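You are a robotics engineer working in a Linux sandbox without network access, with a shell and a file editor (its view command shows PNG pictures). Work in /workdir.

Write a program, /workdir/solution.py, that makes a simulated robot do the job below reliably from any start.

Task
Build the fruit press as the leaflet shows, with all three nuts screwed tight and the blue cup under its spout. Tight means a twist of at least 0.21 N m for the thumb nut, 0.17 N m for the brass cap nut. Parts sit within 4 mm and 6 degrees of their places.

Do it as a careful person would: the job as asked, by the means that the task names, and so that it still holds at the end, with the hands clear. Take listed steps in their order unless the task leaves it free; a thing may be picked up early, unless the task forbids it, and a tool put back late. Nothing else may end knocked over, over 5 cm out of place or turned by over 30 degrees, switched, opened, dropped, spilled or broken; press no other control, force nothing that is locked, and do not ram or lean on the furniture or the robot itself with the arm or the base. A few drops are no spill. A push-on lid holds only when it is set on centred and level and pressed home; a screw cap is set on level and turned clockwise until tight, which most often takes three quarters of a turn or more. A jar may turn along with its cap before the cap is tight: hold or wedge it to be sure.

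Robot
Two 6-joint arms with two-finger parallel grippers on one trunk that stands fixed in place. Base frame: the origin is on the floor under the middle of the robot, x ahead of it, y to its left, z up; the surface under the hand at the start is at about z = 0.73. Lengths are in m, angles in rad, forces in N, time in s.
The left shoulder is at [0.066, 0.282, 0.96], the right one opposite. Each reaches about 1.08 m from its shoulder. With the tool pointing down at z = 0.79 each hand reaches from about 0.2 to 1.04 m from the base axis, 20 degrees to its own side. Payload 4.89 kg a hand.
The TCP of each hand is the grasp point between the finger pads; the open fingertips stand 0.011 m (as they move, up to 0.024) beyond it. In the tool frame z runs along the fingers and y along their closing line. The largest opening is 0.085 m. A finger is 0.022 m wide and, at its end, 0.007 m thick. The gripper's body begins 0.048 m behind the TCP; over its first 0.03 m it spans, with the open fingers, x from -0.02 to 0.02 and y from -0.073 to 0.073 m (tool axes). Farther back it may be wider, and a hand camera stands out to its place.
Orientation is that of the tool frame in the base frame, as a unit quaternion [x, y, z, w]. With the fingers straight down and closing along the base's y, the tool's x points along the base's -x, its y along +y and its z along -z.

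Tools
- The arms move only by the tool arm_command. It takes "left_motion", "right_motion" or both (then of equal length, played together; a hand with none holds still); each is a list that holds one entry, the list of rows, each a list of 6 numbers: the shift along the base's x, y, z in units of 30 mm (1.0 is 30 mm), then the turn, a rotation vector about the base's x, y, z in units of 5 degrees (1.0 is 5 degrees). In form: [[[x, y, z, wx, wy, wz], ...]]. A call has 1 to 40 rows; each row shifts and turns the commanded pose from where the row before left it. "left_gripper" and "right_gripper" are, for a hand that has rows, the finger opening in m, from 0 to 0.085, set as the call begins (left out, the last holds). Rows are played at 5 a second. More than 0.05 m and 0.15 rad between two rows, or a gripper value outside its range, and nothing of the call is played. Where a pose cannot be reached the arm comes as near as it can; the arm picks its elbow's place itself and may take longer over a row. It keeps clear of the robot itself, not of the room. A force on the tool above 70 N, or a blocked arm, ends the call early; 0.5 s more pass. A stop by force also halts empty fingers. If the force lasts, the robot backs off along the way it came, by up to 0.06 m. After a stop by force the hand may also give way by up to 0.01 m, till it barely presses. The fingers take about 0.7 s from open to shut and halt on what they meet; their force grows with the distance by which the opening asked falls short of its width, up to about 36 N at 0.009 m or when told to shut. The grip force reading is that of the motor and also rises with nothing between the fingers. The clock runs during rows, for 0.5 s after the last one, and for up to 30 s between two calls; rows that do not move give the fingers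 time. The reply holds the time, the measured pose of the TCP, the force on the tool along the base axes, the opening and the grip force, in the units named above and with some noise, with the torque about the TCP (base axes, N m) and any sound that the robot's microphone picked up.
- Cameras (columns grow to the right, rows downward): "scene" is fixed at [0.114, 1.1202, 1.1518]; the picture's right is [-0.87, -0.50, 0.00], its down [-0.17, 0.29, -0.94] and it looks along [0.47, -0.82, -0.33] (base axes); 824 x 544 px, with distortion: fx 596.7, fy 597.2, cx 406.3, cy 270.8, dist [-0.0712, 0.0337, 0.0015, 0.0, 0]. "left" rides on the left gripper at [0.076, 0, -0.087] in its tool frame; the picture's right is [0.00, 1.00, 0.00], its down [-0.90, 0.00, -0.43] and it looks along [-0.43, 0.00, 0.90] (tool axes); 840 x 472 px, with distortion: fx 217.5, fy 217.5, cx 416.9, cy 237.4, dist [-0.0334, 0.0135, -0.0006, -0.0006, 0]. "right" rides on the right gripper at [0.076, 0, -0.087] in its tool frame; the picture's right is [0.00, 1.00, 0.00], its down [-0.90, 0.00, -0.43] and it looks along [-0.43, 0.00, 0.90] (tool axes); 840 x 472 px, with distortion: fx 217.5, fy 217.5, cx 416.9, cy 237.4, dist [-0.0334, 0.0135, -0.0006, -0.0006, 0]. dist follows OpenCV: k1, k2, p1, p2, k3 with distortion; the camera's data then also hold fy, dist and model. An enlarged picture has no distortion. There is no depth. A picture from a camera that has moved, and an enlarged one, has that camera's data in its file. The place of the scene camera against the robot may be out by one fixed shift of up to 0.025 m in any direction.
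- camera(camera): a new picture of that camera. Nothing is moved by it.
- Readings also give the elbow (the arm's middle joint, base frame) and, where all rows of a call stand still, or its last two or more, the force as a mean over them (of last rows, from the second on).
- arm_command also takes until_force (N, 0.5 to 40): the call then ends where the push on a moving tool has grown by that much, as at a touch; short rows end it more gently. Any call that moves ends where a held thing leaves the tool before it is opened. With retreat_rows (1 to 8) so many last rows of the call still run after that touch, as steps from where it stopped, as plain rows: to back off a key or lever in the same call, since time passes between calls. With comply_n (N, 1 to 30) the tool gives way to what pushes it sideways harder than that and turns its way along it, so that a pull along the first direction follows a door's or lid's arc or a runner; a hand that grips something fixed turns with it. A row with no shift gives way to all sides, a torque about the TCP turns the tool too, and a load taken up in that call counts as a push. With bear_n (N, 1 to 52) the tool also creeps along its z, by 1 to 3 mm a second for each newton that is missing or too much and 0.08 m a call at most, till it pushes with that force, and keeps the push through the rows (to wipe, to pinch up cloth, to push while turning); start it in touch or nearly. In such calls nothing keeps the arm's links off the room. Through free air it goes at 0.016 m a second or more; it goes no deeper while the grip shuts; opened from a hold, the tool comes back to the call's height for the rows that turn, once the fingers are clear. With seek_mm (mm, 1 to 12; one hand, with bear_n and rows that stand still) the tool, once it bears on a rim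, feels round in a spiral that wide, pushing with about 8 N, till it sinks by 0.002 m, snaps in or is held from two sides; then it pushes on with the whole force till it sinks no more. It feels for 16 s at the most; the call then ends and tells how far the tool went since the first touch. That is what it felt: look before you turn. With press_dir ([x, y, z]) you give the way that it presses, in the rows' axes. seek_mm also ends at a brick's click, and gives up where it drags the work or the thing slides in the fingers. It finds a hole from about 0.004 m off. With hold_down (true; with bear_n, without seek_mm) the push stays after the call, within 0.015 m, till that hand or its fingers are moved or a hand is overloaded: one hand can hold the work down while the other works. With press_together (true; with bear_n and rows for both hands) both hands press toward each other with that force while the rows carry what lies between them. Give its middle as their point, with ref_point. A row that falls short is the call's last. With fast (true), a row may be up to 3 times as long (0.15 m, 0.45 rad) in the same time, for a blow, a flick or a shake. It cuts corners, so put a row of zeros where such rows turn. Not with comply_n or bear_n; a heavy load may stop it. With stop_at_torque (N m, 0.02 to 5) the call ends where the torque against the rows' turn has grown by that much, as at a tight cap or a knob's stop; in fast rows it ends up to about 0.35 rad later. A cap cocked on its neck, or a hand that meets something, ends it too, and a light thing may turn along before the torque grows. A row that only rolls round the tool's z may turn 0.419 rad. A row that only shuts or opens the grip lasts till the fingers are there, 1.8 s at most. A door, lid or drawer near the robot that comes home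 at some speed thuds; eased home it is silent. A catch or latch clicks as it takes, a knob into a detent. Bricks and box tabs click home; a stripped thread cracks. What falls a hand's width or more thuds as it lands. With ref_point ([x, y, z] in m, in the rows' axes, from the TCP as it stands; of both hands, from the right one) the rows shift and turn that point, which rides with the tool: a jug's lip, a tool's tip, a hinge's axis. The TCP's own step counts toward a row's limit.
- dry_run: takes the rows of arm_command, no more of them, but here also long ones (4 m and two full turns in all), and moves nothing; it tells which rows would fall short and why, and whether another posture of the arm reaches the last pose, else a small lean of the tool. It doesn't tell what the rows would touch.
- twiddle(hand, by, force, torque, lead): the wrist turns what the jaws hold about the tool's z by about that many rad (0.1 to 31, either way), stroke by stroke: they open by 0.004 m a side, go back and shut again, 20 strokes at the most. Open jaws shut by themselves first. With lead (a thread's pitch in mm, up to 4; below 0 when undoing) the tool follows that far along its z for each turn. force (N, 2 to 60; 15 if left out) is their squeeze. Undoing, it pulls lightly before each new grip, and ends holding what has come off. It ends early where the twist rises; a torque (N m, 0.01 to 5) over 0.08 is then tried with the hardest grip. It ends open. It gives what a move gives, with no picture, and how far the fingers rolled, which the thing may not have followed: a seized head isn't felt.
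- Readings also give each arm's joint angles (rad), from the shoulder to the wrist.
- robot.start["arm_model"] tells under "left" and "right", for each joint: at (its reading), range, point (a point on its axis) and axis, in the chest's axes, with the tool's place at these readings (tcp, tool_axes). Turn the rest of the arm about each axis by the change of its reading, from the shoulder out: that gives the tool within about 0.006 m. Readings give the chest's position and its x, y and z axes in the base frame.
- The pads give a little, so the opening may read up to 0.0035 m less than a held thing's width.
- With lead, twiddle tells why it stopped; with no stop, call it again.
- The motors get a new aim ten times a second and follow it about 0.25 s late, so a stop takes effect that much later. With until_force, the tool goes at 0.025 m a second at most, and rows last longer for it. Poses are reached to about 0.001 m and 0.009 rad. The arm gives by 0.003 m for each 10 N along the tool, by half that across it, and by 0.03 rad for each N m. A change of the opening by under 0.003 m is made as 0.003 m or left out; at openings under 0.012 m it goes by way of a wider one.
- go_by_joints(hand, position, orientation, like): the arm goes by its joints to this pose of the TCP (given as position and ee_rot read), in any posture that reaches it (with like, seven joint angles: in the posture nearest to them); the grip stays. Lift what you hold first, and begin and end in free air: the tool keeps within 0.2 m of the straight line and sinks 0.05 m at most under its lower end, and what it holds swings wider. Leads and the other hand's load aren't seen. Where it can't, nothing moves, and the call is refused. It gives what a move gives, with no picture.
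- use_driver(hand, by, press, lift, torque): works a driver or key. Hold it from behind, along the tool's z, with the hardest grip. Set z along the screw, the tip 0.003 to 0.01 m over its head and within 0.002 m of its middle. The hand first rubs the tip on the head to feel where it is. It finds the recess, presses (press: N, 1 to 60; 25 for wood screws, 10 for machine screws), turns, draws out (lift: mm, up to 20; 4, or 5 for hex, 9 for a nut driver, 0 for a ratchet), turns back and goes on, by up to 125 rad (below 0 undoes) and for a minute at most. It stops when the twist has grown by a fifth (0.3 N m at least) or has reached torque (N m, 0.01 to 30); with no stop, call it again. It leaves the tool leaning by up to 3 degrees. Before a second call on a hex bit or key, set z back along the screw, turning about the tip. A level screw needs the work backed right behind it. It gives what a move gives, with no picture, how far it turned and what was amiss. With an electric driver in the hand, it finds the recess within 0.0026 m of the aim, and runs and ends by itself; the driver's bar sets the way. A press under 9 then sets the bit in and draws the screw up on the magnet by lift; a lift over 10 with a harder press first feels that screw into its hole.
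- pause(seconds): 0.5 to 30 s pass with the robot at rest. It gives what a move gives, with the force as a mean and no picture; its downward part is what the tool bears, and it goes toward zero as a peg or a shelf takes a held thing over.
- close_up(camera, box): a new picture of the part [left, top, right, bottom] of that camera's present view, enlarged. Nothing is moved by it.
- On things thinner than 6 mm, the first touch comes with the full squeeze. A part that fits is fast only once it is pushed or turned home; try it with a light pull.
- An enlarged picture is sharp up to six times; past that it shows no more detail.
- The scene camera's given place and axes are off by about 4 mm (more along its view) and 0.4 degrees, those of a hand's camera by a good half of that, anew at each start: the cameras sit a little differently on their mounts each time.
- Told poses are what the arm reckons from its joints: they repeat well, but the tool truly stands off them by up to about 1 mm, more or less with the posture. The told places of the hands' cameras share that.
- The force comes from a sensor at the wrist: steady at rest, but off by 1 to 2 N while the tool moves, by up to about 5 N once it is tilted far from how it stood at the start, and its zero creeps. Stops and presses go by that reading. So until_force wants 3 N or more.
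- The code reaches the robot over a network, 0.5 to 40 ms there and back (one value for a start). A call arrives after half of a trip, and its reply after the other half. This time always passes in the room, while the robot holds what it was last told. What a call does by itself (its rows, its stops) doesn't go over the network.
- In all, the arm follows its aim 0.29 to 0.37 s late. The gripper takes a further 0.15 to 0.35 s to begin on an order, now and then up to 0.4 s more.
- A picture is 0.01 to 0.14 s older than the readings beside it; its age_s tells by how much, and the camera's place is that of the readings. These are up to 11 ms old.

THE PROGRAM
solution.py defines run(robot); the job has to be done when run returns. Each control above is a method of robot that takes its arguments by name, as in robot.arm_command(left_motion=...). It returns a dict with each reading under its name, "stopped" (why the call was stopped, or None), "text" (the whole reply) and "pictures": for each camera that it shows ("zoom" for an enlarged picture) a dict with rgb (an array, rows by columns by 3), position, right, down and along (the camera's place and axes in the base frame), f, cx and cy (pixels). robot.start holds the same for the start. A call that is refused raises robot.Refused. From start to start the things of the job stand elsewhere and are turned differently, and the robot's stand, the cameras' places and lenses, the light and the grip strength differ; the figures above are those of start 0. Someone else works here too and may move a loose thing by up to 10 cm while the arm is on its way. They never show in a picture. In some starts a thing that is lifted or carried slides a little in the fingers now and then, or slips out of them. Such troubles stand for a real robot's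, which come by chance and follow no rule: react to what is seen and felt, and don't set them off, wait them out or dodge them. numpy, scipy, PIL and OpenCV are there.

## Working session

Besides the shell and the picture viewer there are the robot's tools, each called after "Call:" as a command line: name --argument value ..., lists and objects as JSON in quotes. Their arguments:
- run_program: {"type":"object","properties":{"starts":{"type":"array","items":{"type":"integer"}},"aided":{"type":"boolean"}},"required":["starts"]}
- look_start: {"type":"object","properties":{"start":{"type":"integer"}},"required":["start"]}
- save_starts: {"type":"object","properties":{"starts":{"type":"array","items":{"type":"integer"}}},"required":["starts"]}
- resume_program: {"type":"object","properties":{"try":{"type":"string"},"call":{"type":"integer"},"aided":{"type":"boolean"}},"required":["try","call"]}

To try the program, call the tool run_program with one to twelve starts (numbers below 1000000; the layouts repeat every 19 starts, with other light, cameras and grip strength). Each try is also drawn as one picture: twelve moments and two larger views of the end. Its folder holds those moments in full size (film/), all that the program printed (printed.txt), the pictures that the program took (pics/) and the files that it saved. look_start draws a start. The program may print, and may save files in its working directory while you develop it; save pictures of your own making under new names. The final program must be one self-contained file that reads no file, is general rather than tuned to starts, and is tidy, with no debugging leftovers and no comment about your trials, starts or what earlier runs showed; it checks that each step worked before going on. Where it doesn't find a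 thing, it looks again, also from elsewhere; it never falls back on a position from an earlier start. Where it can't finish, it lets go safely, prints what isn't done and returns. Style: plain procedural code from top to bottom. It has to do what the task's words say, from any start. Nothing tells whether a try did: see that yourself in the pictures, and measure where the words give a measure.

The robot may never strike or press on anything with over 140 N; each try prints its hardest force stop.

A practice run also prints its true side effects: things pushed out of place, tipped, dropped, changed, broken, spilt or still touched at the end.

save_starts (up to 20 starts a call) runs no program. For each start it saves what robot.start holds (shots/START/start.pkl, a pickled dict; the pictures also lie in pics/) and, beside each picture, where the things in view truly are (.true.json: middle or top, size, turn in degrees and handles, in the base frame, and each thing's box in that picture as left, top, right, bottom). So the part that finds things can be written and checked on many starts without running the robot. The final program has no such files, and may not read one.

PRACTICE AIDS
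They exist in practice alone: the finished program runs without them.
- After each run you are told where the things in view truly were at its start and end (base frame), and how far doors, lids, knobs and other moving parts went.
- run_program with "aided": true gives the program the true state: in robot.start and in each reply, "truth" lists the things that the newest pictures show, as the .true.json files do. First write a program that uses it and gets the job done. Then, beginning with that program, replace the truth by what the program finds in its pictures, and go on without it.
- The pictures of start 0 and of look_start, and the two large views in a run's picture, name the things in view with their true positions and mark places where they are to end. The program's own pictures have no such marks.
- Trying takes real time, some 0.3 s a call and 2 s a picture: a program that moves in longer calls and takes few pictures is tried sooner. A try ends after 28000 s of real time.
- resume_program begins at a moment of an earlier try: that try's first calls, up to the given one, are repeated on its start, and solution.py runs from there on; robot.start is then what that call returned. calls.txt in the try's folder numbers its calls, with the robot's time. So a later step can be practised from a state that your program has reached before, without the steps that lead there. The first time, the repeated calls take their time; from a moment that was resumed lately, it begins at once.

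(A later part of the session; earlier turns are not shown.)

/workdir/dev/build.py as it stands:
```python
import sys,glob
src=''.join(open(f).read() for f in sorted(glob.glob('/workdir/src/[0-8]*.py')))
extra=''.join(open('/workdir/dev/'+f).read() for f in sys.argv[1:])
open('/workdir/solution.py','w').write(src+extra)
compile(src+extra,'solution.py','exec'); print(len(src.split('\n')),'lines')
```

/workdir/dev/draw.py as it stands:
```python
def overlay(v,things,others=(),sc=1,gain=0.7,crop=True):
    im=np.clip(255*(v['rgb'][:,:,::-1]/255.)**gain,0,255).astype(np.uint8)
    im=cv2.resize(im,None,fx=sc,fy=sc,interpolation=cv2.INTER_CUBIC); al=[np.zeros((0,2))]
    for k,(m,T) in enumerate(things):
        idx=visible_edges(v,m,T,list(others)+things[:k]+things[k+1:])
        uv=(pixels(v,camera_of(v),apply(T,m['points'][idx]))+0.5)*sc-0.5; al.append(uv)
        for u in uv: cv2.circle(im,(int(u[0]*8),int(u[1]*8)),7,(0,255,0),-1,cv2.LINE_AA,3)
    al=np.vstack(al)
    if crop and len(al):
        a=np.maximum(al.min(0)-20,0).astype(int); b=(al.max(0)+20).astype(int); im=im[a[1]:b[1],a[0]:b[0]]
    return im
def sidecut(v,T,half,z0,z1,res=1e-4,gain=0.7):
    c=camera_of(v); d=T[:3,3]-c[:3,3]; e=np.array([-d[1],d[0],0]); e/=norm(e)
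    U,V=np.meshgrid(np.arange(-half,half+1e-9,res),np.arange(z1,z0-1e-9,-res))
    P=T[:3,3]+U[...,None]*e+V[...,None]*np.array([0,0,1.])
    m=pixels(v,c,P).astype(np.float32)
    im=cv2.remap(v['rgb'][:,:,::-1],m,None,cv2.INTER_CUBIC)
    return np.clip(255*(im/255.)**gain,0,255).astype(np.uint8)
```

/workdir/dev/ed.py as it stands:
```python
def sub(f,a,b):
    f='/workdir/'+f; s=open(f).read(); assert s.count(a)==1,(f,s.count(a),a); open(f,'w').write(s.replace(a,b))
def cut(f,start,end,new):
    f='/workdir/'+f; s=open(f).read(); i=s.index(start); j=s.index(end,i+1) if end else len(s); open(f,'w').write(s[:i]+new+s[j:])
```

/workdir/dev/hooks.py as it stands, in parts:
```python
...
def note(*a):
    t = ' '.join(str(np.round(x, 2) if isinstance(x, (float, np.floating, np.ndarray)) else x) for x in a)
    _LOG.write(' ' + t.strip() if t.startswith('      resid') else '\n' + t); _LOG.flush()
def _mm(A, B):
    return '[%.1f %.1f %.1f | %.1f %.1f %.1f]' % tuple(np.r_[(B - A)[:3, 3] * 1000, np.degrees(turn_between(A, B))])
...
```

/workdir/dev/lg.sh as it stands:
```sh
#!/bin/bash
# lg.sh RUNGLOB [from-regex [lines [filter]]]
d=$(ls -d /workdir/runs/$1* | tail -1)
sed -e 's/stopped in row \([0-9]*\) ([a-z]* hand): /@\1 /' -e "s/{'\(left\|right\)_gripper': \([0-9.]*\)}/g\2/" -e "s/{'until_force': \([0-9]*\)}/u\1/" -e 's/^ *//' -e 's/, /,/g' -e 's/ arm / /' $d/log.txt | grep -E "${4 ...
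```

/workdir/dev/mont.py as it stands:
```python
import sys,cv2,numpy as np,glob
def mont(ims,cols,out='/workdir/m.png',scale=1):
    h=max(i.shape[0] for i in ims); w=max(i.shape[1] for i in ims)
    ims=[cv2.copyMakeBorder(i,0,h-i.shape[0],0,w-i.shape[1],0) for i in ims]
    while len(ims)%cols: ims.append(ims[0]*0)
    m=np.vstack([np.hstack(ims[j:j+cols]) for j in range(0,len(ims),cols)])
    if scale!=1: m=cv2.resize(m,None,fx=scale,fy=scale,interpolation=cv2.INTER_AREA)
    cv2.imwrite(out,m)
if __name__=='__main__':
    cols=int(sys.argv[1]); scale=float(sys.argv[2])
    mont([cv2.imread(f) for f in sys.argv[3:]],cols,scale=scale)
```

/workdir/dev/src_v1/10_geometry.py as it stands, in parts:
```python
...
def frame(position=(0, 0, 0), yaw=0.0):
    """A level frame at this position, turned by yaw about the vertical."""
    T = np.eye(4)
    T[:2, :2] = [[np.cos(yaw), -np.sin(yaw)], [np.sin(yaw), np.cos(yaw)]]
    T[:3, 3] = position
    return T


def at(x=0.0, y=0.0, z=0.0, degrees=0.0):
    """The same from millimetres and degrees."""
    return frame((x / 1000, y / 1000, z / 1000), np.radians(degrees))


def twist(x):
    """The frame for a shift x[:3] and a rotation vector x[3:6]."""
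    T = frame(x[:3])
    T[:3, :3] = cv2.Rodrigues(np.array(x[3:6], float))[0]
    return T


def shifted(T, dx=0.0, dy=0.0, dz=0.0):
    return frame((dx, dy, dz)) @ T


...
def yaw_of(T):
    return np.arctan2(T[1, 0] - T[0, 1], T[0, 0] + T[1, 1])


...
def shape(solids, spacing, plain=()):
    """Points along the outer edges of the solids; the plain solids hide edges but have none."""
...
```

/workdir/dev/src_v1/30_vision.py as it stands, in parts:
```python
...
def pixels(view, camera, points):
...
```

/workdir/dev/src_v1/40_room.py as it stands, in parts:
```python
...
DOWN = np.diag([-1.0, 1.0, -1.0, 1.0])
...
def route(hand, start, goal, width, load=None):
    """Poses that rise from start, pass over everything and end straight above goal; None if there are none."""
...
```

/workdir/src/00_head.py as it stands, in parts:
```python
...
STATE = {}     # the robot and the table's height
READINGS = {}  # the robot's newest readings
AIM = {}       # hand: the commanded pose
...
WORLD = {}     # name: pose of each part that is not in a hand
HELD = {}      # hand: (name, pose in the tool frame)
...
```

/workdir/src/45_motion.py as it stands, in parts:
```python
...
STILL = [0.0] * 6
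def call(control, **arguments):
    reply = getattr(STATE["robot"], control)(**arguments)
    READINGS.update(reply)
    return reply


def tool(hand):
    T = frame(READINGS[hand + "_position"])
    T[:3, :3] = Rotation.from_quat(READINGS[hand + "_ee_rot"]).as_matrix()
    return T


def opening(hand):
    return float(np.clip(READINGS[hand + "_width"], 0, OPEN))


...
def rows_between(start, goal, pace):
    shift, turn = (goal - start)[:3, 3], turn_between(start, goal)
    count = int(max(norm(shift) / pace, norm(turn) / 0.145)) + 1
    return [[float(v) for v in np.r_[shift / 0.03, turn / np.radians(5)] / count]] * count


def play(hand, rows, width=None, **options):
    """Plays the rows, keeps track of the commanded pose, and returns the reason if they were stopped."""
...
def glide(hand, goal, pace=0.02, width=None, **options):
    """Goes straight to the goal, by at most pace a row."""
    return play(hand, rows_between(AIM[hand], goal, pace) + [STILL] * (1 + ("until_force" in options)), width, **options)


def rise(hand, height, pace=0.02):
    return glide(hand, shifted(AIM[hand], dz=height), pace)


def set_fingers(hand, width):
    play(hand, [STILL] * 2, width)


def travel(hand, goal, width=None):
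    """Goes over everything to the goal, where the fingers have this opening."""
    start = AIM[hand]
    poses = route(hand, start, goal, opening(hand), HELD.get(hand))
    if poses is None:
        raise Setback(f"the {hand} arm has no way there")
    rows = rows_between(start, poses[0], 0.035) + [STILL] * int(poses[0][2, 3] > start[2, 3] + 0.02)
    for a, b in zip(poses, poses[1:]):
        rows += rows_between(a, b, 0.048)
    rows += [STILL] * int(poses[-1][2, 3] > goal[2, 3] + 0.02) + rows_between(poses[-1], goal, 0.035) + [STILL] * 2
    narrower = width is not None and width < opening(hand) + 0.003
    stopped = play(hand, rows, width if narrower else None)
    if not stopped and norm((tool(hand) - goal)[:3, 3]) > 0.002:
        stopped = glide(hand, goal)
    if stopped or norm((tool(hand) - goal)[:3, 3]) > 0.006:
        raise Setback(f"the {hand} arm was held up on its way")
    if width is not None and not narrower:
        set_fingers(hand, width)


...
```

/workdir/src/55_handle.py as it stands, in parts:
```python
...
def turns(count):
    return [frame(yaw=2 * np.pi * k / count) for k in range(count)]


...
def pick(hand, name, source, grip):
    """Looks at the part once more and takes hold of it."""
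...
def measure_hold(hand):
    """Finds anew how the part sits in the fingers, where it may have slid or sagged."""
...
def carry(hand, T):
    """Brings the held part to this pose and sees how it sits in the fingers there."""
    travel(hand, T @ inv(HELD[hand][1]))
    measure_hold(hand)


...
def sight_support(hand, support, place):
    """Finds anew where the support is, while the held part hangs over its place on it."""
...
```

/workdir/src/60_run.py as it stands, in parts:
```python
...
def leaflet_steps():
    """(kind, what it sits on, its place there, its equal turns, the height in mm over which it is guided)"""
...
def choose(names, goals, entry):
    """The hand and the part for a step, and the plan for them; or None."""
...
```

```bash
cd /workdir; python - <<'EOF'
import sys; sys.path.insert(0,'dev')
from ed import *
sub('src/45_motion.py','''    start = AIM[hand]
    poses = route(''','''    if width is not None and width < opening(hand) - 0.002:
        set_fingers(hand, width)
    start = AIM[hand]
    poses = route(''')
sub('src/45_motion.py','''    narrower = width is not None and width < opening(hand) + 0.003
    stopped = play(hand, rows, width if narrower else None)
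''','''    stopped = play(hand, rows)
''')
sub('src/45_motion.py','''    if width is not None and not narrower:
''','''    if width is not None and width > opening(hand) + 0.002:
''')
EOF
cat > dev/p_hoop2.py <<'EOF'
def scene_zoom(tag, P, half):
    pic = STATE.setdefault('scene', None) or call('camera', camera='scene')['pictures']['scene']; STATE['scene'] = pic
    c = frame(pic['position']); c[:3, :3] = np.c_[pic['right'], pic['down'], pic['along']]
    u, v = pixels(pic, c, np.array(P)); box = [int(u - half * 1.5), int(v - half), int(u + half * 1.5), int(v + half)]
    z = call('close_up', camera='scene', box=box)['pictures']['zoom']
    cv2.imwrite(tag + '.png', z['rgb'][:, :, ::-1]); _pk.dump((z, tool('left'), dict(HELD)), open(tag + '.pkl', 'wb'))
st = leaflet_steps()[13]
places = [st[2] @ t for t in turns(10)]; goals = [WORLD['floor'] @ p for p in places]
hand, name, source, grip, k = choose(['hoop'], goals, 0.017)
r = robot_dry = STATE['robot'].dry_run(left_motion=[[[0, 0, 3, 0, 0, 0], [30, 0, 0, 0, 0, 0]]]); note({a: b for a, b in r.items() if a != 'pictures' and not a.startswith(('left_', 'right_'))})
r = STATE['robot'].dry_run(left_motion=[[[0, 0, 3, 0, 0, 0], [3, 0, 0, 0, 0, 0]]]); note(r['text'][:600])
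pick(hand, name, source, grip); rise(hand, 0.03, 0.008)
up = frame((0.45, 0.66, 0.98), yaw_of(AIM[hand] @ DOWN)) @ DOWN
travel(hand, up)
glide(hand, frame(up[:3, 3]) @ twist((1.1, 0.35, 0, 0, 0, 0)[3:] + (1.1, 0.35, 0)) @ frame(-up[:3, 3]) @ up)
scene_zoom('under', (tool(hand) @ HELD[hand][1])[:3, 3], 85)
glide(hand, up)
carry(hand, shifted(goals[k], dz=0.042)); sight_support(hand, 'floor', places[k])
goal = WORLD['floor'] @ places[k] @ inv(HELD[hand][1])
glide(hand, shifted(goal, dz=0.03)); glide(hand, shifted(goal, dz=0.02))
r0 = call('pause', seconds=0.6); F0 = np.array(r0['left_wrist_force']); T0 = np.array(r0['left_wrist_torque'])
note('centre from tcp', ((tool(hand) @ HELD[hand][1]) - tool(hand))[:3, 3] * 1000)
for h in np.arange(17, -2.1, -1.0):
    STATE['robot'].arm_command(left_motion=[[[0, 0, -(3 if h == 17 else 1) / 30, 0, 0, 0], STILL, STILL]])
    r = STATE['robot'].pause(seconds=0.6); READINGS.update(r)
    F = np.array(r['left_wrist_force']) - F0
    note('h', h, _mm(goal, tool(hand)), 'F', F, 'T', (np.array(r['left_wrist_torque']) - T0))
    if F[2] > 15: break
AIM[hand] = tool(hand)
scene_zoom('stuck', (WORLD['floor'] @ at(z=70))[:3, 3], 46)
measure_hold(hand)
EOF
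echo '{"first":13,"last":12,"from":"027_start20","post":"p_hoop2.py"}' > dev/cfg.json; python dev/build.py hooks.py x_steps.py
```

```text
1376 lines
```

Call:
resume_program --try "027_start20" --call 302

```text
start 20: the program ran to its end; ended at 581 s after 65 calls; force stops 0; side effects: press hoop is still touched; picture: runs/028_start20/film.png
truly, at the start (base frame, m): fruit press stand middle [0.671, 0.154, 0.846], turned -92.0 degrees; tasting cup middle [0.515, 0.35, 0.762], turned -90.0 degrees; juice pan middle [0.712, 0.533, 0.746], turned -90.0 degrees; basket floor middle [0.542, 0.553, 0.745], turned -90.0 degrees; wooden stave middle [0.521, -0.053, 0.779], turned -94.0 degrees; wooden stave middle [0.518, -0.109, 0.779], turned -94.0 degrees; wooden stave middle [0.514, -0.165, 0.779], turned -94.0 degrees; wooden stave middle [0.51, -0.22, 0.779], turned -94.0 degrees; wooden stave middle [0.507, -0.276, 0.779], turned -94.0 degrees; wooden stave middle [0.591, -0.057, 0.779], turned -94.0 degrees; wooden stave middle [0.588, -0.113, 0.779], turned -94.0 degrees; wooden stave middle [0.584, -0.169, 0.779], turned -94.0 degrees; wooden stave middle [0.58, -0.225, 0.779], turned -94.0 degrees; wooden stave middle [0.577, -0.281, 0.779], turned -94.0 degrees; basket hoop middle [0.615, 0.377, 0.745], turned -90.0 degrees; press plunger middle [0.757, 0.37, 0.78], turned -90.0 degrees
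truly, at the end (base frame, m): fruit press stand middle [0.671, 0.154, 0.846], turned -92.0 degrees; tasting cup middle [0.547, 0.159, 0.757], turned -107.0 degrees; juice pan middle [0.651, 0.155, 0.811], turned -92.0 degrees; basket floor middle [0.673, 0.154, 0.814], turned 159.0 degrees; wooden stave middle [0.721, 0.151, 0.853], turned -92.0 degrees; wooden stave middle [0.711, 0.123, 0.853], turned 52.0 degrees; wooden stave middle [0.686, 0.105, 0.853], turned 15.0 degrees; wooden stave middle [0.659, 0.202, 0.853], turned 15.0 degrees; wooden stave middle [0.634, 0.185, 0.853], turned 51.0 degrees; wooden stave middle [0.715, 0.181, 0.853], turned -56.0 degrees; wooden stave middle [0.691, 0.2, 0.853], turned -21.0 degrees; wooden stave middle [0.654, 0.107, 0.853], turned -21.0 degrees; wooden stave middle [0.631, 0.126, 0.853], turned -57.0 degrees; wooden stave middle [0.623, 0.157, 0.853], turned -93.0 degrees; basket hoop middle [0.673, 0.154, 0.899], turned -162.0 degrees; press plunger middle [0.757, 0.37, 0.78], turned -90.0 degrees
```

```bash
cd /workdir; W=900 dev/lg.sh 028 . 80 "^[^#]"; python dev/mont.py 2 1 runs/028*/under.png runs/028*/stuck.png
```

```text
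STEP 13 after call 302 real 434
{'stopped': None,'text': 'left hand would fall short: row 2 (row 2: joint 3 at its end (1 is at the shoulder); short by 0.734 m and 0.0 rad; no clear posture reaches the last pose from here)','left hand would fall short': 'row 2 (row 2: joint 3 at its end (1 is at the shoulder); short by 0.734 m and 0.0 rad; no clear posture reaches the last pose from here)'}
every row is in reach
measured hoop [-0.4 -0.2 0.2 | -0.0 -0.2 -0.0] 0.66 z 5.25
levelled [-0.5 -0.2 0.3 | 0.0 0.0 -0.0] 0.66
at grip [-0.5 -0.6 0.2 | -0.2 0.1 -0.2]
hold [-0.8 1.3 -0.1 | -0.1 -0.3 0.0] 0.71 [-0.8 1.3 -0.1 | -0.1 -0.3 0.0] 0.71
support floor [0.1 -0.0 0.0 | 0.0 0.0 0.1] 0.56
centre from tcp [-44.27 -28.7  -34.26]
h 17.0 [-0.1 -0.0 16.6 | 0.2 0.1 0.2] F [ 0.1 -0.3  0. ] T [ 0.03  0.02 -0.01]
h 16.0 [0.0 0.1 15.9 | 0.2 0.1 0.2] F [ 0.1 -0.2 -0.1] T [ 0.02  0.   -0.01]
h 15.0 [0.3 0.2 14.6 | 0.2 0.1 0.2] F [ 0.1 -0.5  0.2] T [ 0.06  0.02 -0.01]
h 14.0 [0.3 0.2 14.2 | 0.2 0.1 0.2] F [-0.1 -0.5  0. ] T [ 0.05 -0.02 -0.01]
h 13.0 [0.3 -0.0 12.7 | 0.2 0.1 0.2] F [ 0.  -0.5 -0.1] T [ 0.05  0.   -0.01]
h 12.0 [0.3 0.1 12.1 | 0.2 0.1 0.2] F [ 0.3 -0.5 -0.1] T [0.05 0.03 0.  ]
h 11.0 [0.3 0.2 11.2 | -0.0 0.2 0.2] F [0.4 0.  1.1] T [-0.06  0.04  0.  ]
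h 10.0 [0.6 0.3 10.5 | 0.1 0.2 0.2] F [0.7 0.8 2.5] T [-0.01  0.02 -0.04]
h 9.0 [0.8 0.2 10.0 | 0.1 0.2 0.1] F [1.3 2.1 3.9] T [-0.01  0.07 -0.05]
h 8.0 [1.0 1.0 9.1 | 0.1 0.3 0.2] F [1.4 2.  4. ] T [ 0.02  0.11 -0.04]
h 7.0 [0.9 0.7 9.0 | 0.2 0.1 0.2] F [-0.1  2.1  5.8] T [ 0.05  0.05 -0.02]
h 6.0 [0.7 0.5 8.8 | 0.1 0.2 0.2] F [-0.4  2.9  7.4] T [ 0.01  0.1  -0.04]
h 5.0 [0.8 0.4 8.7 | 0.2 0.1 0.2] F [-0.1  2.8  7.5] T [-0.01  0.11 -0.03]
h 4.0 [0.8 0.4 8.6 | 0.2 0.1 0.2] F [-0.4  3.3  9.5] T [ 0.02  0.1  -0.02]
h 3.0 [0.5 -0.0 7.3 | 0.1 0.2 0.1] F [-1.2  0.7  9.8] T [ 0.01  0.04 -0.05]
h 2.0 [0.8 -0.0 6.4 | 0.1 0.2 0.2] F [-1.1  1.4 10.7] T [-0.02  0.02 -0.04]
h 1.0 [0.3 0.3 5.4 | -0.0 0.2 0.1] F [-1.4  1.1 10.4] T [-0.02  0.16 -0.07]
h 0.0 [0.7 0.4 4.6 | 0.1 0.0 0.1] F [-0.4  1.4 10.5] T [ 0.    0.11 -0.05]
h -1.0 [0.5 -0.1 3.8 | 0.1 0.2 0.1] F [-1.4  2.3 11.8] T [ 0.04  0.2  -0.07]
h -2.0 [0.6 -0.0 3.7 | 0.0 0.3 0.1] F [-1.4  2.  12.7] T [-0.04  0.23 -0.07]
hold [-0.6 -0.6 1.9 | -2.4 0.6 0.0] 0.5 [-1.2 -0.6 3.9 | -3.4 2.3 0.1] 0.77
```

View /workdir/m.png

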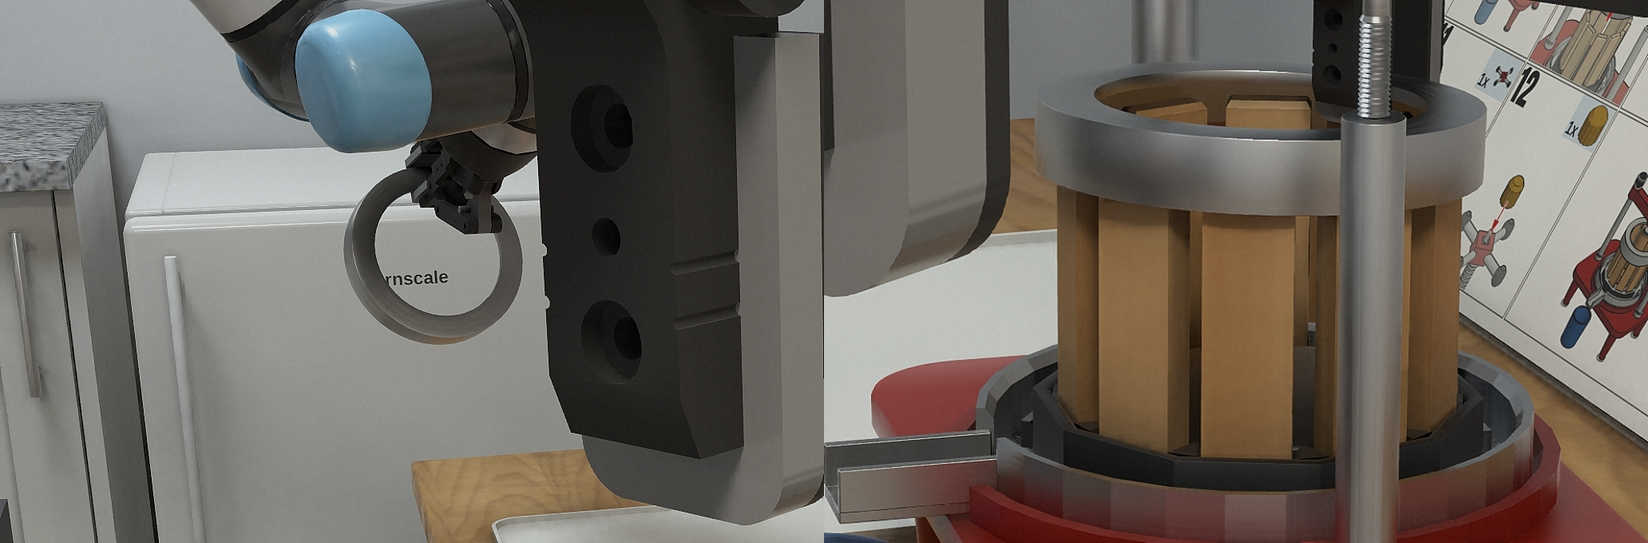

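```bash
cd /workdir; python -c "
import cv2,numpy as np
a=cv2.imread('runs/028_start20/under.png')[150:360,330:540]; a=np.clip((a.astype(float)-30)*2.0,0,255).astype(np.uint8)
a=cv2.resize(a,None,fx=3.5,fy=3.5,interpolation=cv2.INTER_CUBIC)
b=cv2.imread('runs/028_start20/stuck.png')[40:250,200:680]; b=np.clip(255*(b/255.)**0.7,0,255).astype(np.uint8); b=cv2.resize(b,None,fx=2,fy=2,interpolation=cv2.INTER_CUBIC)
b=cv2.copyMakeBorder(b,0,a.shape[0]-b.shape[0],0,0,0)
cv2.imwrite('m.png',np.hstack([a,b]))"
```

```text
(no output)
```

View /workdir/m.png

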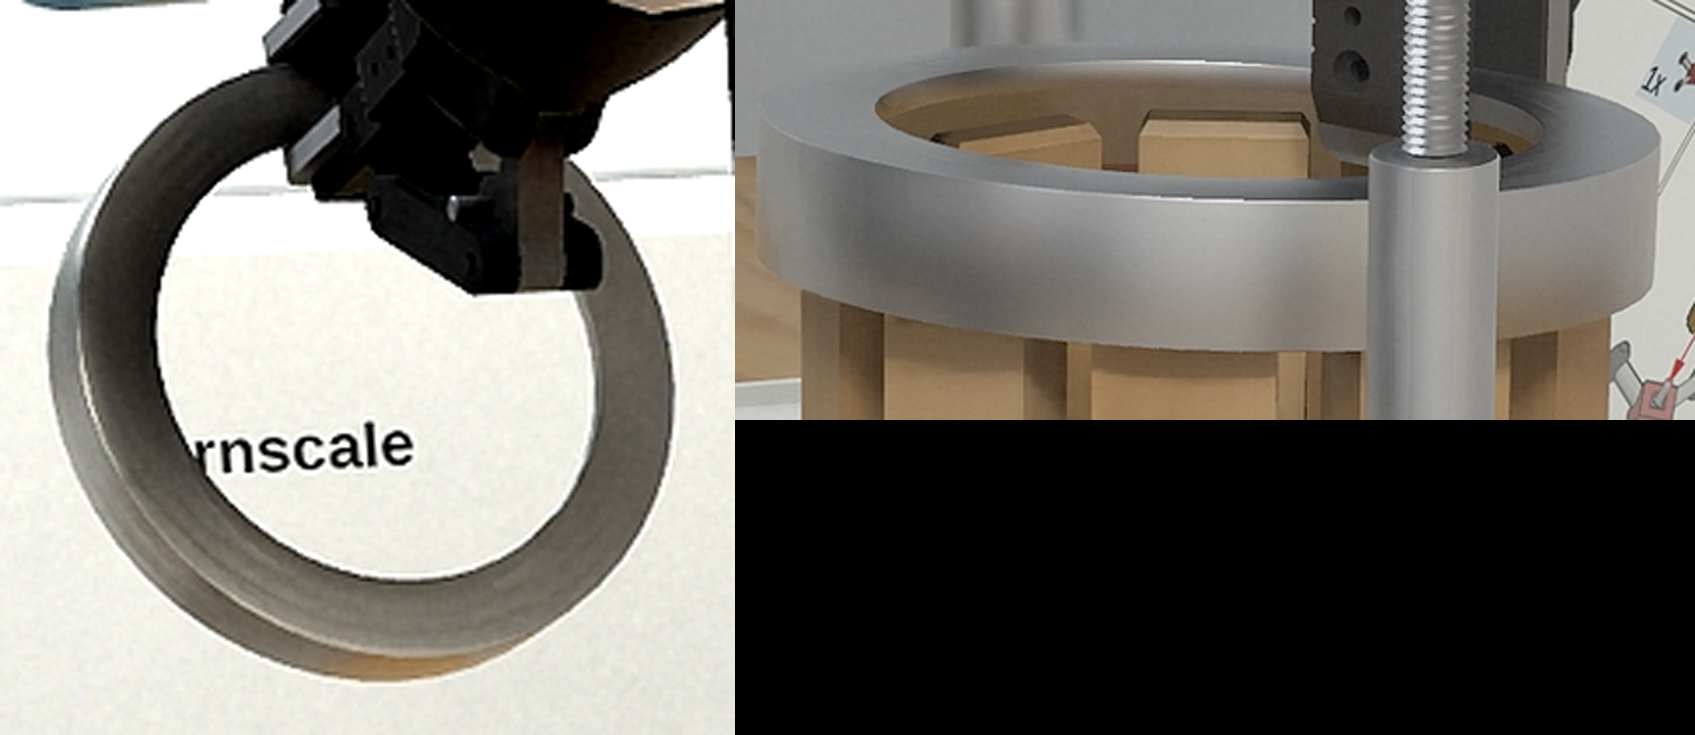

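```bash
cd /workdir; cat > dev/p_hoop3.py <<'EOF'
st = leaflet_steps()[13]
places = [st[2] @ t for t in turns(10)]; goals = [WORLD['floor'] @ p for p in places]
hand, name, source, grip, k = choose(['hoop'], goals, 0.017)
pick(hand, name, source, grip); rise(hand, 0.03, 0.008)
for sweep, dx, dy in ((0, 0, 0), (24, 0, 0), (0, 0, 0), (-24, 0, 0), (24, 1, 0), (-24, -1, 0), (12, 0, 1), (-12, 0, -1), (0, 0, 0)):
    carry(hand, shifted(WORLD['floor'] @ places[k] @ at(degrees=-sweep / 2), dz=0.042)); sight_support(hand, 'floor', places[k])
    T = shifted(WORLD['floor'] @ places[k], dx / 1000, dy / 1000); hold = HELD[hand][1]
    glide(hand, T @ at(z=24, degrees=-sweep / 2) @ inv(hold)); glide(hand, T @ at(z=15, degrees=-sweep / 2) @ inv(hold), 0.004)
    poses = [AIM[hand]] + [T @ at(z=15 - 8 * s, degrees=sweep * (s - 0.5)) @ inv(hold) for s in np.linspace(0, 1, 17)[1:]]
    rows = sum((rows_between(a, b, 0.01) for a, b in zip(poses, poses[1:])), [])
    s = play(hand, rows + [STILL] * 2, until_force=5)
    note('sweep', sweep, dx, dy, 'h', (tool(hand) @ hold - T)[2, 3] * 1000, bool(s), READINGS['left_wrist_force'])
    if not s:
        glide(hand, shifted(AIM[hand], dz=-0.012), 0.002, until_force=5)
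        note('   then h', (tool(hand) @ hold - T)[2, 3] * 1000)
    rise(hand, 0.022, 0.004)
EOF
echo '{"first":13,"last":12,"from":"027_start20","post":"p_hoop3.py"}' > dev/cfg.json; python dev/build.py hooks.py x_steps.py
```

```text
1376 lines
```

Call:
resume_program --try "027_start20" --call 302

```text
start 20: the program ran to its end; ended at 515 s after 9 calls; force stops 0; side effects: none; picture: runs/029_start20/film.png
truly, at the start (base frame, m): fruit press stand middle [0.671, 0.154, 0.846], turned -92.0 degrees; tasting cup middle [0.515, 0.35, 0.762], turned -90.0 degrees; juice pan middle [0.712, 0.533, 0.746], turned -90.0 degrees; basket floor middle [0.542, 0.553, 0.745], turned -90.0 degrees; wooden stave middle [0.521, -0.053, 0.779], turned -94.0 degrees; wooden stave middle [0.518, -0.109, 0.779], turned -94.0 degrees; wooden stave middle [0.514, -0.165, 0.779], turned -94.0 degrees; wooden stave middle [0.51, -0.22, 0.779], turned -94.0 degrees; wooden stave middle [0.507, -0.276, 0.779], turned -94.0 degrees; wooden stave middle [0.591, -0.057, 0.779], turned -94.0 degrees; wooden stave middle [0.588, -0.113, 0.779], turned -94.0 degrees; wooden stave middle [0.584, -0.169, 0.779], turned -94.0 degrees; wooden stave middle [0.58, -0.225, 0.779], turned -94.0 degrees; wooden stave middle [0.577, -0.281, 0.779], turned -94.0 degrees; basket hoop middle [0.615, 0.377, 0.745], turned -90.0 degrees; press plunger middle [0.757, 0.37, 0.78], turned -90.0 degrees
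truly, at the end (base frame, m): fruit press stand middle [0.671, 0.154, 0.846], turned -92.0 degrees; tasting cup middle [0.547, 0.159, 0.757], turned -107.0 degrees; juice pan middle [0.651, 0.155, 0.811], turned -92.0 degrees; basket floor middle [0.673, 0.154, 0.814], turned 160.0 degrees; wooden stave middle [0.722, 0.152, 0.853], turned -92.0 degrees; wooden stave middle [0.712, 0.123, 0.853], turned 52.0 degrees; wooden stave middle [0.686, 0.106, 0.853], turned 16.0 degrees; wooden stave middle [0.659, 0.202, 0.853], turned 16.0 degrees; wooden stave middle [0.634, 0.185, 0.853], turned 52.0 degrees; wooden stave middle [0.714, 0.182, 0.853], turned -56.0 degrees; wooden stave middle [0.69, 0.201, 0.853], turned -20.0 degrees; wooden stave middle [0.655, 0.108, 0.853], turned -20.0 degrees; wooden stave middle [0.632, 0.126, 0.853], turned -56.0 degrees; wooden stave middle [0.623, 0.156, 0.853], turned -92.0 degrees; basket hoop middle [0.613, 0.38, 0.745], turned -91.0 degrees; press plunger middle [0.757, 0.37, 0.78], turned -90.0 degrees
```

```bash
cd /workdir; W=110 dev/lg.sh 029 "at grip" 80 "^[^#]"
```

```text
at grip [-0.2 0.2 0.6 | -0.0 0.2 -0.2]
FAIL Traceback (most recent call last):
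File "solution.py",line 1431,in run
if cfg.get('post'): exec(open('/workdir/dev/' + cfg['post']).read(),globals())
~~~~^^^^^^^^^^^^^^^^^^^^^^^^^^^^^^^^^^^^^^^^^^^^^^^^^^^^^^^
File "<string>",line 4,in <module>
File "solution.py",line 712,in rise
return glide(hand,shifted(AIM[hand],dz=height),pace)
File "solution.py",line 708,in glide
return play(hand,rows_between(AIM[hand],goal,pace) + [STILL] * (1 + ("until_force" in options)),width,**option
File "solution.py",line 700,in play
raise Setback(f"the {kind_of(name)} is not in the fingers any more")
<run_path>.Setback: the hoop is not in the fingers any more
```

```bash
cd /workdir; ls; ls src dev; wc -l src/*; cat dev/cfg.json; nproc; free -g
```

```text
dev
m.png
m1.png
m2.png
m3.png
pics
runs
shots
solution.py
src
start0
dev:
D17.pkl
F2.pkl
L17.pkl
S17.pkl
base0.py
build.py
cfg.json
draw.py
ed.py
eng.py
fit2.py
fit3.py
fit4.py
fitL.py
fitR.py
hooks.py
lg.sh
mem.txt
mont.py
names.py
p_floor.py
p_hoop.py
p_hoop2.py
p_hoop3.py
p_small.py
shapefit.py
src_v1
t_cal.py
t_col.py
t_cup.py
t_reach.py
t_search.py
t_surv.py
tools.py
x_gather.py
x_grip.py
x_shapes.py
x_steps.py

src:
00_head.py
10_geometry.py
20_parts.py
30_vision.py
35_search.py
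40_room.py
45_motion.py
50_find.py
55_handle.py
57_recover.py
60_run.py
   35 src/00_head.py
  123 src/10_geometry.py
  116 src/20_parts.py
  146 src/30_vision.py
  110 src/35_search.py
  111 src/40_room.py
  169 src/45_motion.py
  122 src/50_find.py
  264 src/55_handle.py
   99 src/57_recover.py
   80 src/60_run.py
 1375 total
{"first":13,"last":12,"from":"027_start20","post":"p_hoop3.py"}
2
               total        used        free      shared  buff/cache   available
Mem:               3           0           3           0           0           3
Swap:              0           0           0
```

```bash
cd /workdir; cat src/00_head.py src/10_geometry.py src/20_parts.py
```

```text
"""Builds the fruit press in the leaflet's order, finding every part with the hand cameras.

Poses are 4 x 4 frames in the base frame (m, rad). A part's frame has its origin under its middle; the stand's x runs
along its posts and its -y through the gap for the spout."""
from functools import lru_cache

import cv2
import numpy as np
from numpy.linalg import inv, norm
from scipy.spatial import ConvexHull
from scipy.spatial.transform import Rotation

HANDS = ("left", "right")
SIDE = {"left": 1, "right": -1}
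OPEN = 0.085

STATE = {}     # the robot and the table's height
READINGS = {}  # the robot's newest readings
AIM = {}       # hand: the commanded pose
BASE = {}      # hand: where the arm's base axis meets its shoulder's height
LENS = {}      # hand: the camera's wide picture, for its lens data
BALANCE = {}   # hand: the colour gains that make white things white
CAMERA = {}    # hand: the camera's told pose in the tool frame
MOUNT = {}     # hand: the calibrated correction to that pose
WORLD = {}     # name: pose of each part that is not in a hand
HELD = {}      # hand: (name, pose in the tool frame)
HOME = {}      # name: the pose in which the part last stood on the table or a tray
LOST = {}      # name: the spot near which a part has gone missing
BUILT = []     # the names of the parts that are in place


class Setback(Exception):
    """A step did not work out and may be tried again."""


# ---------------------------------------------------------------- frames

def frame(position=(0, 0, 0), yaw=0.0):
    """A level frame at this position, turned by yaw about the vertical."""
    T = np.eye(4)
    T[:2, :2] = [[np.cos(yaw), -np.sin(yaw)], [np.sin(yaw), np.cos(yaw)]]
    T[:3, 3] = position
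    return T


def at(x=0.0, y=0.0, z=0.0, degrees=0.0):
    """The same from millimetres and degrees."""
    return frame((x / 1000, y / 1000, z / 1000), np.radians(degrees))


def twist(x):
    """The frame for a shift x[:3] and a rotation vector x[3:6]."""
    T = frame(x[:3])
    T[:3, :3] = cv2.Rodrigues(np.array(x[3:6], float))[0]
    return T


def shifted(T, dx=0.0, dy=0.0, dz=0.0):
    return frame((dx, dy, dz)) @ T


def apply(T, points):
    return np.asarray(points, float) @ T[:3, :3].T + T[:3, 3]


def yaw_of(T):
    return np.arctan2(T[1, 0] - T[0, 1], T[0, 0] + T[1, 1])


def tilt_of(T):
    return np.arccos(np.clip(T[2, 2], -1, 1))


def turn_between(A, B):
    return Rotation.from_matrix(B[:3, :3] @ A[:3, :3].T).as_rotvec()


def wrap(angle, period=2 * np.pi):
    return (angle + period / 2) % period - period / 2


def apart(A, B):
    """Level distance between two frames."""
    return norm(A[:2, 3] - B[:2, 3])


# ---------------------------------------------------------------- shapes, as unions of convex solids (mm)

def lathe(profile, x=0.0, y=0.0, sides=36, phase=0.0):
    """Corners of a convex solid of revolution; profile lists (radius, height)."""
    a = np.radians(phase) + np.arange(sides) * 2 * np.pi / sides
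    return np.vstack([np.c_[x + r * np.cos(a), y + r * np.sin(a), a * 0 + z] for r, z in profile])


def rod(radius, z0, z1, x=0.0, y=0.0, sides=36):
    return lathe([(radius, z0), (radius, z1)], x, y, sides)


def block(x0, x1, y0, y1, z0, z1):
    return np.array([(x, y, z) for x in (x0, x1) for y in (y0, y1) for z in (z0, z1)], float)


def turned(points, degrees):
    return apply(frame(yaw=np.radians(degrees)), points)


def wall(profile, angles, x=0.0):
    """A ring's segments between these angles; profile is its convex cross-section."""
    section = np.array([(r, 0, z) for r, z in profile], float)
    return [np.vstack([turned(section, a), turned(section, b)]) + (x, 0, 0) for a, b in zip(angles, angles[1:])]


def tube(r0, r1, z0, z1, angles, x=0.0):
    return wall([(r0, z0), (r1, z0), (r1, z1), (r0, z1)], angles, x)


def hull_of(points):
    hull = ConvexHull(points)
    planes = hull.equations[np.unique(hull.equations.round(5), axis=0, return_index=True)[1]]
    middle = (points.min(0) + points.max(0)) / 2
    return hull, (planes, middle, norm(points - middle, axis=1).max())


def shape(solids, spacing, plain=()):
    """Points along the outer edges of the solids; the plain solids hide edges but have none."""
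    corners = [np.asarray(s, float) / 1000 for s in list(solids) + list(plain)]
    hulls, bodies = zip(*map(hull_of, corners))
    rows = []
    for k, hull in enumerate(hulls[:len(solids)]):
        normals = hull.equations[:, :3]
        for i, (triangle, neighbours) in enumerate(zip(hull.simplices, hull.neighbors)):
            for c, j in enumerate(neighbours):
                if j > i and normals[i] @ normals[j] < 0.9999:
                    a, b = corners[k][np.delete(triangle, c)]
                    count = max(1, int(round(norm(b - a) * 1000 / spacing)))
                    rows += [np.r_[a + (b - a) * (m + 0.5) / count, (b - a) / norm(b - a), normals[i], normals[j], k]
                             for m in range(count)]
    rows = np.array(rows).reshape(-1, 13)
    for k, (planes, _, _) in enumerate(bodies):
        rows = rows[(rows[:, 12] == k) | ((rows[:, :3] @ planes[:, :3].T + planes[:, 3]).max(1) > 5e-5)]
    return {"points": rows[:, :3], "tangents": rows[:, 3:6], "n1": rows[:, 6:9], "n2": rows[:, 9:12],
            "bodies": bodies, "solids": corners, "corners": np.vstack(corners)}


def hidden(points, eye, bodies):
    """Which points the convex bodies hide from the eye."""
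    rays = eye - points
    out = np.zeros(len(points), bool)
    for planes, middle, radius in bodies:
        t = np.clip(((middle - points) * rays).sum(1) / (rays * rays).sum(1), 0, 1)
        near = np.flatnonzero(~out & (norm(points + t[:, None] * rays - middle, axis=1) < radius))
        if len(near):
            height = points[near] @ planes[:, :3].T + planes[:, 3]
            slope = rays[near] @ planes[:, :3].T
            t = -height / np.where(np.abs(slope) < 1e-12, 1e-12, slope)
            out[near] = np.where(slope <= -1e-12, t, 0).max(1) < np.where(slope > -1e-12, t, 1).min(1)
    return out


# ---------------------------------------------------------------- the parts

POST_X, POST_TOP, STUD_TOP, PLATE_TOP = 106, 200, 232, 70
PAN_FLOOR, SLOT_FLOOR, SLOT_RADIUS, HOOP_SEAT = 4, 5, 49.5, 77
CUP_OUT = 125
RACK = [(x, y) for y in (-35, 35) for x in range(-112, 113, 56)]
TRAY_TOP = 0.005
STAVE = np.vstack([block(-12, 12, -4.5, 4.5, 2.2, 85.8), block(-10.9, 10.9, -3.4, 3.4, 0, 88)])


def arc(count, start=0, end=360):
    return np.linspace(start, end, count + 1)


def ring_wall(angles):
    return wall([(78.8, PLATE_TOP), (86.2, PLATE_TOP), (86.2, 80), (81.2, 80), (78.8, 77)], angles)


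def stand_shape():
    solids = [np.vstack([rod(29.3, 59.6, PLATE_TOP - 0.7, x, y, 24) for x in (-98.3, 98.3) for y in (-60.3, 60.3)])]
    solids += ring_wall(arc(28, -79.2, 259.2))
    for x in (-POST_X, POST_X):
        solids += [rod(12, PLATE_TOP, 77.7, x), rod(8, 77.7, POST_TOP, x), rod(3.9, POST_TOP, 226.5, x, sides=16),
                   lathe([(3.2, 226.5), (3.2, STUD_TOP - 1), (2.2, STUD_TOP)], x, sides=16)]
    return shape(solids, 5)


def pan_shape():
    solids = wall([(72.8, 0), (77.8, 0), (77.8, 22.3), (75.2, 22.3), (72.8, 19.2)], arc(28, -80.1, 260.1))
    solids += [block(x - 1.35, x + 1.35, -119.6, -73.2, 0, 16) for x in (-10.95, 10.95)]
    lug = [(x, y, z) for x in (-12, 12) for y, z in ((60.6, PAN_FLOOR), (66, PAN_FLOOR), (66, 12.3), (63, 12.3), (60.6, 8))]
    solids += [turned(lug, 72 * k) for k in range(5)]
    return shape(solids, 4, [rod(72.5, 0, PAN_FLOOR), block(-9.6, 9.6, -119.6, -70, 0, PAN_FLOOR)])


def floor_shape():
    k = 1 / np.cos(np.pi / 10)
    solids = wall([(54.5 * k, 0), (59.8 * k, 0), (59.8 * k, 21), (56.5 * k, 21), (54.5 * k, 18)], arc(10))
    solids.append(lathe([(43.7 * k, 0), (43.7 * k, 21.5)], sides=10))
    return shape(solids, 4, [lathe([(57 * k, 0), (57 * k, SLOT_FLOOR)], sides=10)])


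def bar_shape():
    solids = [block(-96, 96, -9, 9, 2, 17.6), rod(17.9, 0, 28), rod(7.2, 28, 68.5, sides=24), rod(11, 68.5, 72.5),
              lathe([(7.5, 72.5), (7.5, 86.3), (5.3, 88.2)], sides=4), rod(2.8, 88.2, 100, sides=16)]
    for x in (-POST_X, POST_X):
        solids += tube(4.6, 13.9, 0, 20.3, arc(24), x)
    return shape(solids, 3)


def wheel_shape():
    ball = lathe([(4.1, 0), (8, 4.4), (8, 11.6), (4.1, 16)], 50, sides=12)
    spoke = rod(4.4, 14, 44, sides=12)[:, ::-1] + (0, 0, 8)
    return shape(tube(8.25, 18.8, 0, 16, arc(4)) + [turned(s, 90 * k) for k in range(4) for s in (ball, spoke)], 3)


def part(model, colour, level, symmetry):
    """level: height (mm) of the outline that is searched for; symmetry: equal turns in a circle, 0 if round."""
    return dict(model, colour=colour, level=level / 1000, symmetry=symmetry)


PARTS = {
    "stand": part(stand_shape(), "red", PLATE_TOP, 2),
    "cup": part(shape(wall([(25, 0), (28.9, 54), (25.7, 54), (22, 0)], arc(36)), 4, [rod(23, 0, 3)]), "blue", 54, 0),
    "pan": part(pan_shape(), "grey", 22, 1),
    "floor": part(floor_shape(), "dark", 21, 10),
    "stave": part(shape([STAVE], 2), "wood", 88, 2),
    "rack": part(shape([STAVE + (x, y, 0) for x, y in RACK], 3,
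                       [block(x - 15.5, x + 15.5, y - 8, y + 8, 0, 22) for x, y in RACK]), "wood", 88, 2),
    "hoop": part(shape(wall([(57, 0), (61.4, 0), (61.4, 20), (45.5, 20), (45.5, 16)], arc(48)), 4), "grey", 20, 0),
    "plunger": part(shape([rod(42.5, 0, 16), lathe([(16, 16), (16, 88), (14, 90)]), rod(11.9, 90, 91)], 4),
                    "wood", 16, 0),
    "crossbar": part(bar_shape(), "red", 19, 2),
    "thumb nut": part(shape([lathe([(14.7, 6.3), (14.7, 19), (13.1, 21)]), rod(8, 0, 6.3)], 2), "dark", 18, 0),
    "handwheel": part(wheel_shape(), "red or dark", 14, 4),
    "cap nut": part(shape([lathe([(12.2, 0), (12.2, 16.1), (8.55, 20.3)])], 2), "brass", 17, 0),
}
RING_BACK = shape(ring_wall(arc(4, 66, 114)), 2)
RING_BACK = dict(RING_BACK, **{key: RING_BACK[key][np.abs(RING_BACK["points"][:, 0]) < 0.012]
                               for key in ("points", "tangents", "n1", "n2")})
FIXTURES = {"holder": shape([block(-15.5, 15.5, -8, 8, 0, 22)], 4),
            "leaflet": shape([], 1, [block(0.37 * z, 200, -240, 240, 0, z + 15) for z in range(0, 280, 15)])}


def kind_of(name):
    return name.rstrip(" 0123456789")


def model_of(name):
    return FIXTURES.get(kind_of(name)) or PARTS[kind_of(name)]


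def scenery(*without):
    return [(model_of(name), T) for name, T in WORLD.items() if name not in without]


def fingertip(width):
    """How far the fingertips stand beyond the TCP at this opening."""
    return np.sqrt(0.05715 ** 2 - (width / 2 - 0.0052) ** 2) - 0.0330


@lru_cache(None)
def hand_shape(width_mm):
    """The gripper with its camera, in the tool frame."""
    half, tip = width_mm / 2, fingertip(width_mm / 1000) * 1000
    elbow = 64 + half * 0.28
    finger = [block(-11, 11, half, half + 7, tip - 38, tip), block(-11, 11, half + 6, half + 13, tip - 42, tip - 6),
              np.vstack([block(-19, 19, half, half + 29, tip - 52, tip - 41), block(-19, 19, 5, elbow, -98, tip - 85)])]
    body = np.vstack([block(-19, 19, -18, 18, -60, -48), block(-19, 19, -42, 42, -105, -78)])
    return shape([], 1, finger + [f * (1, -1, 1) for f in finger] + [body, rod(39, -200, -97, sides=12),
                                                                   block(-54, -30, -25, 25, -128, -81)])


CAMERA_BODY = shape([], 1, [block(59, 100, -25, 25, -118, -78)])
```

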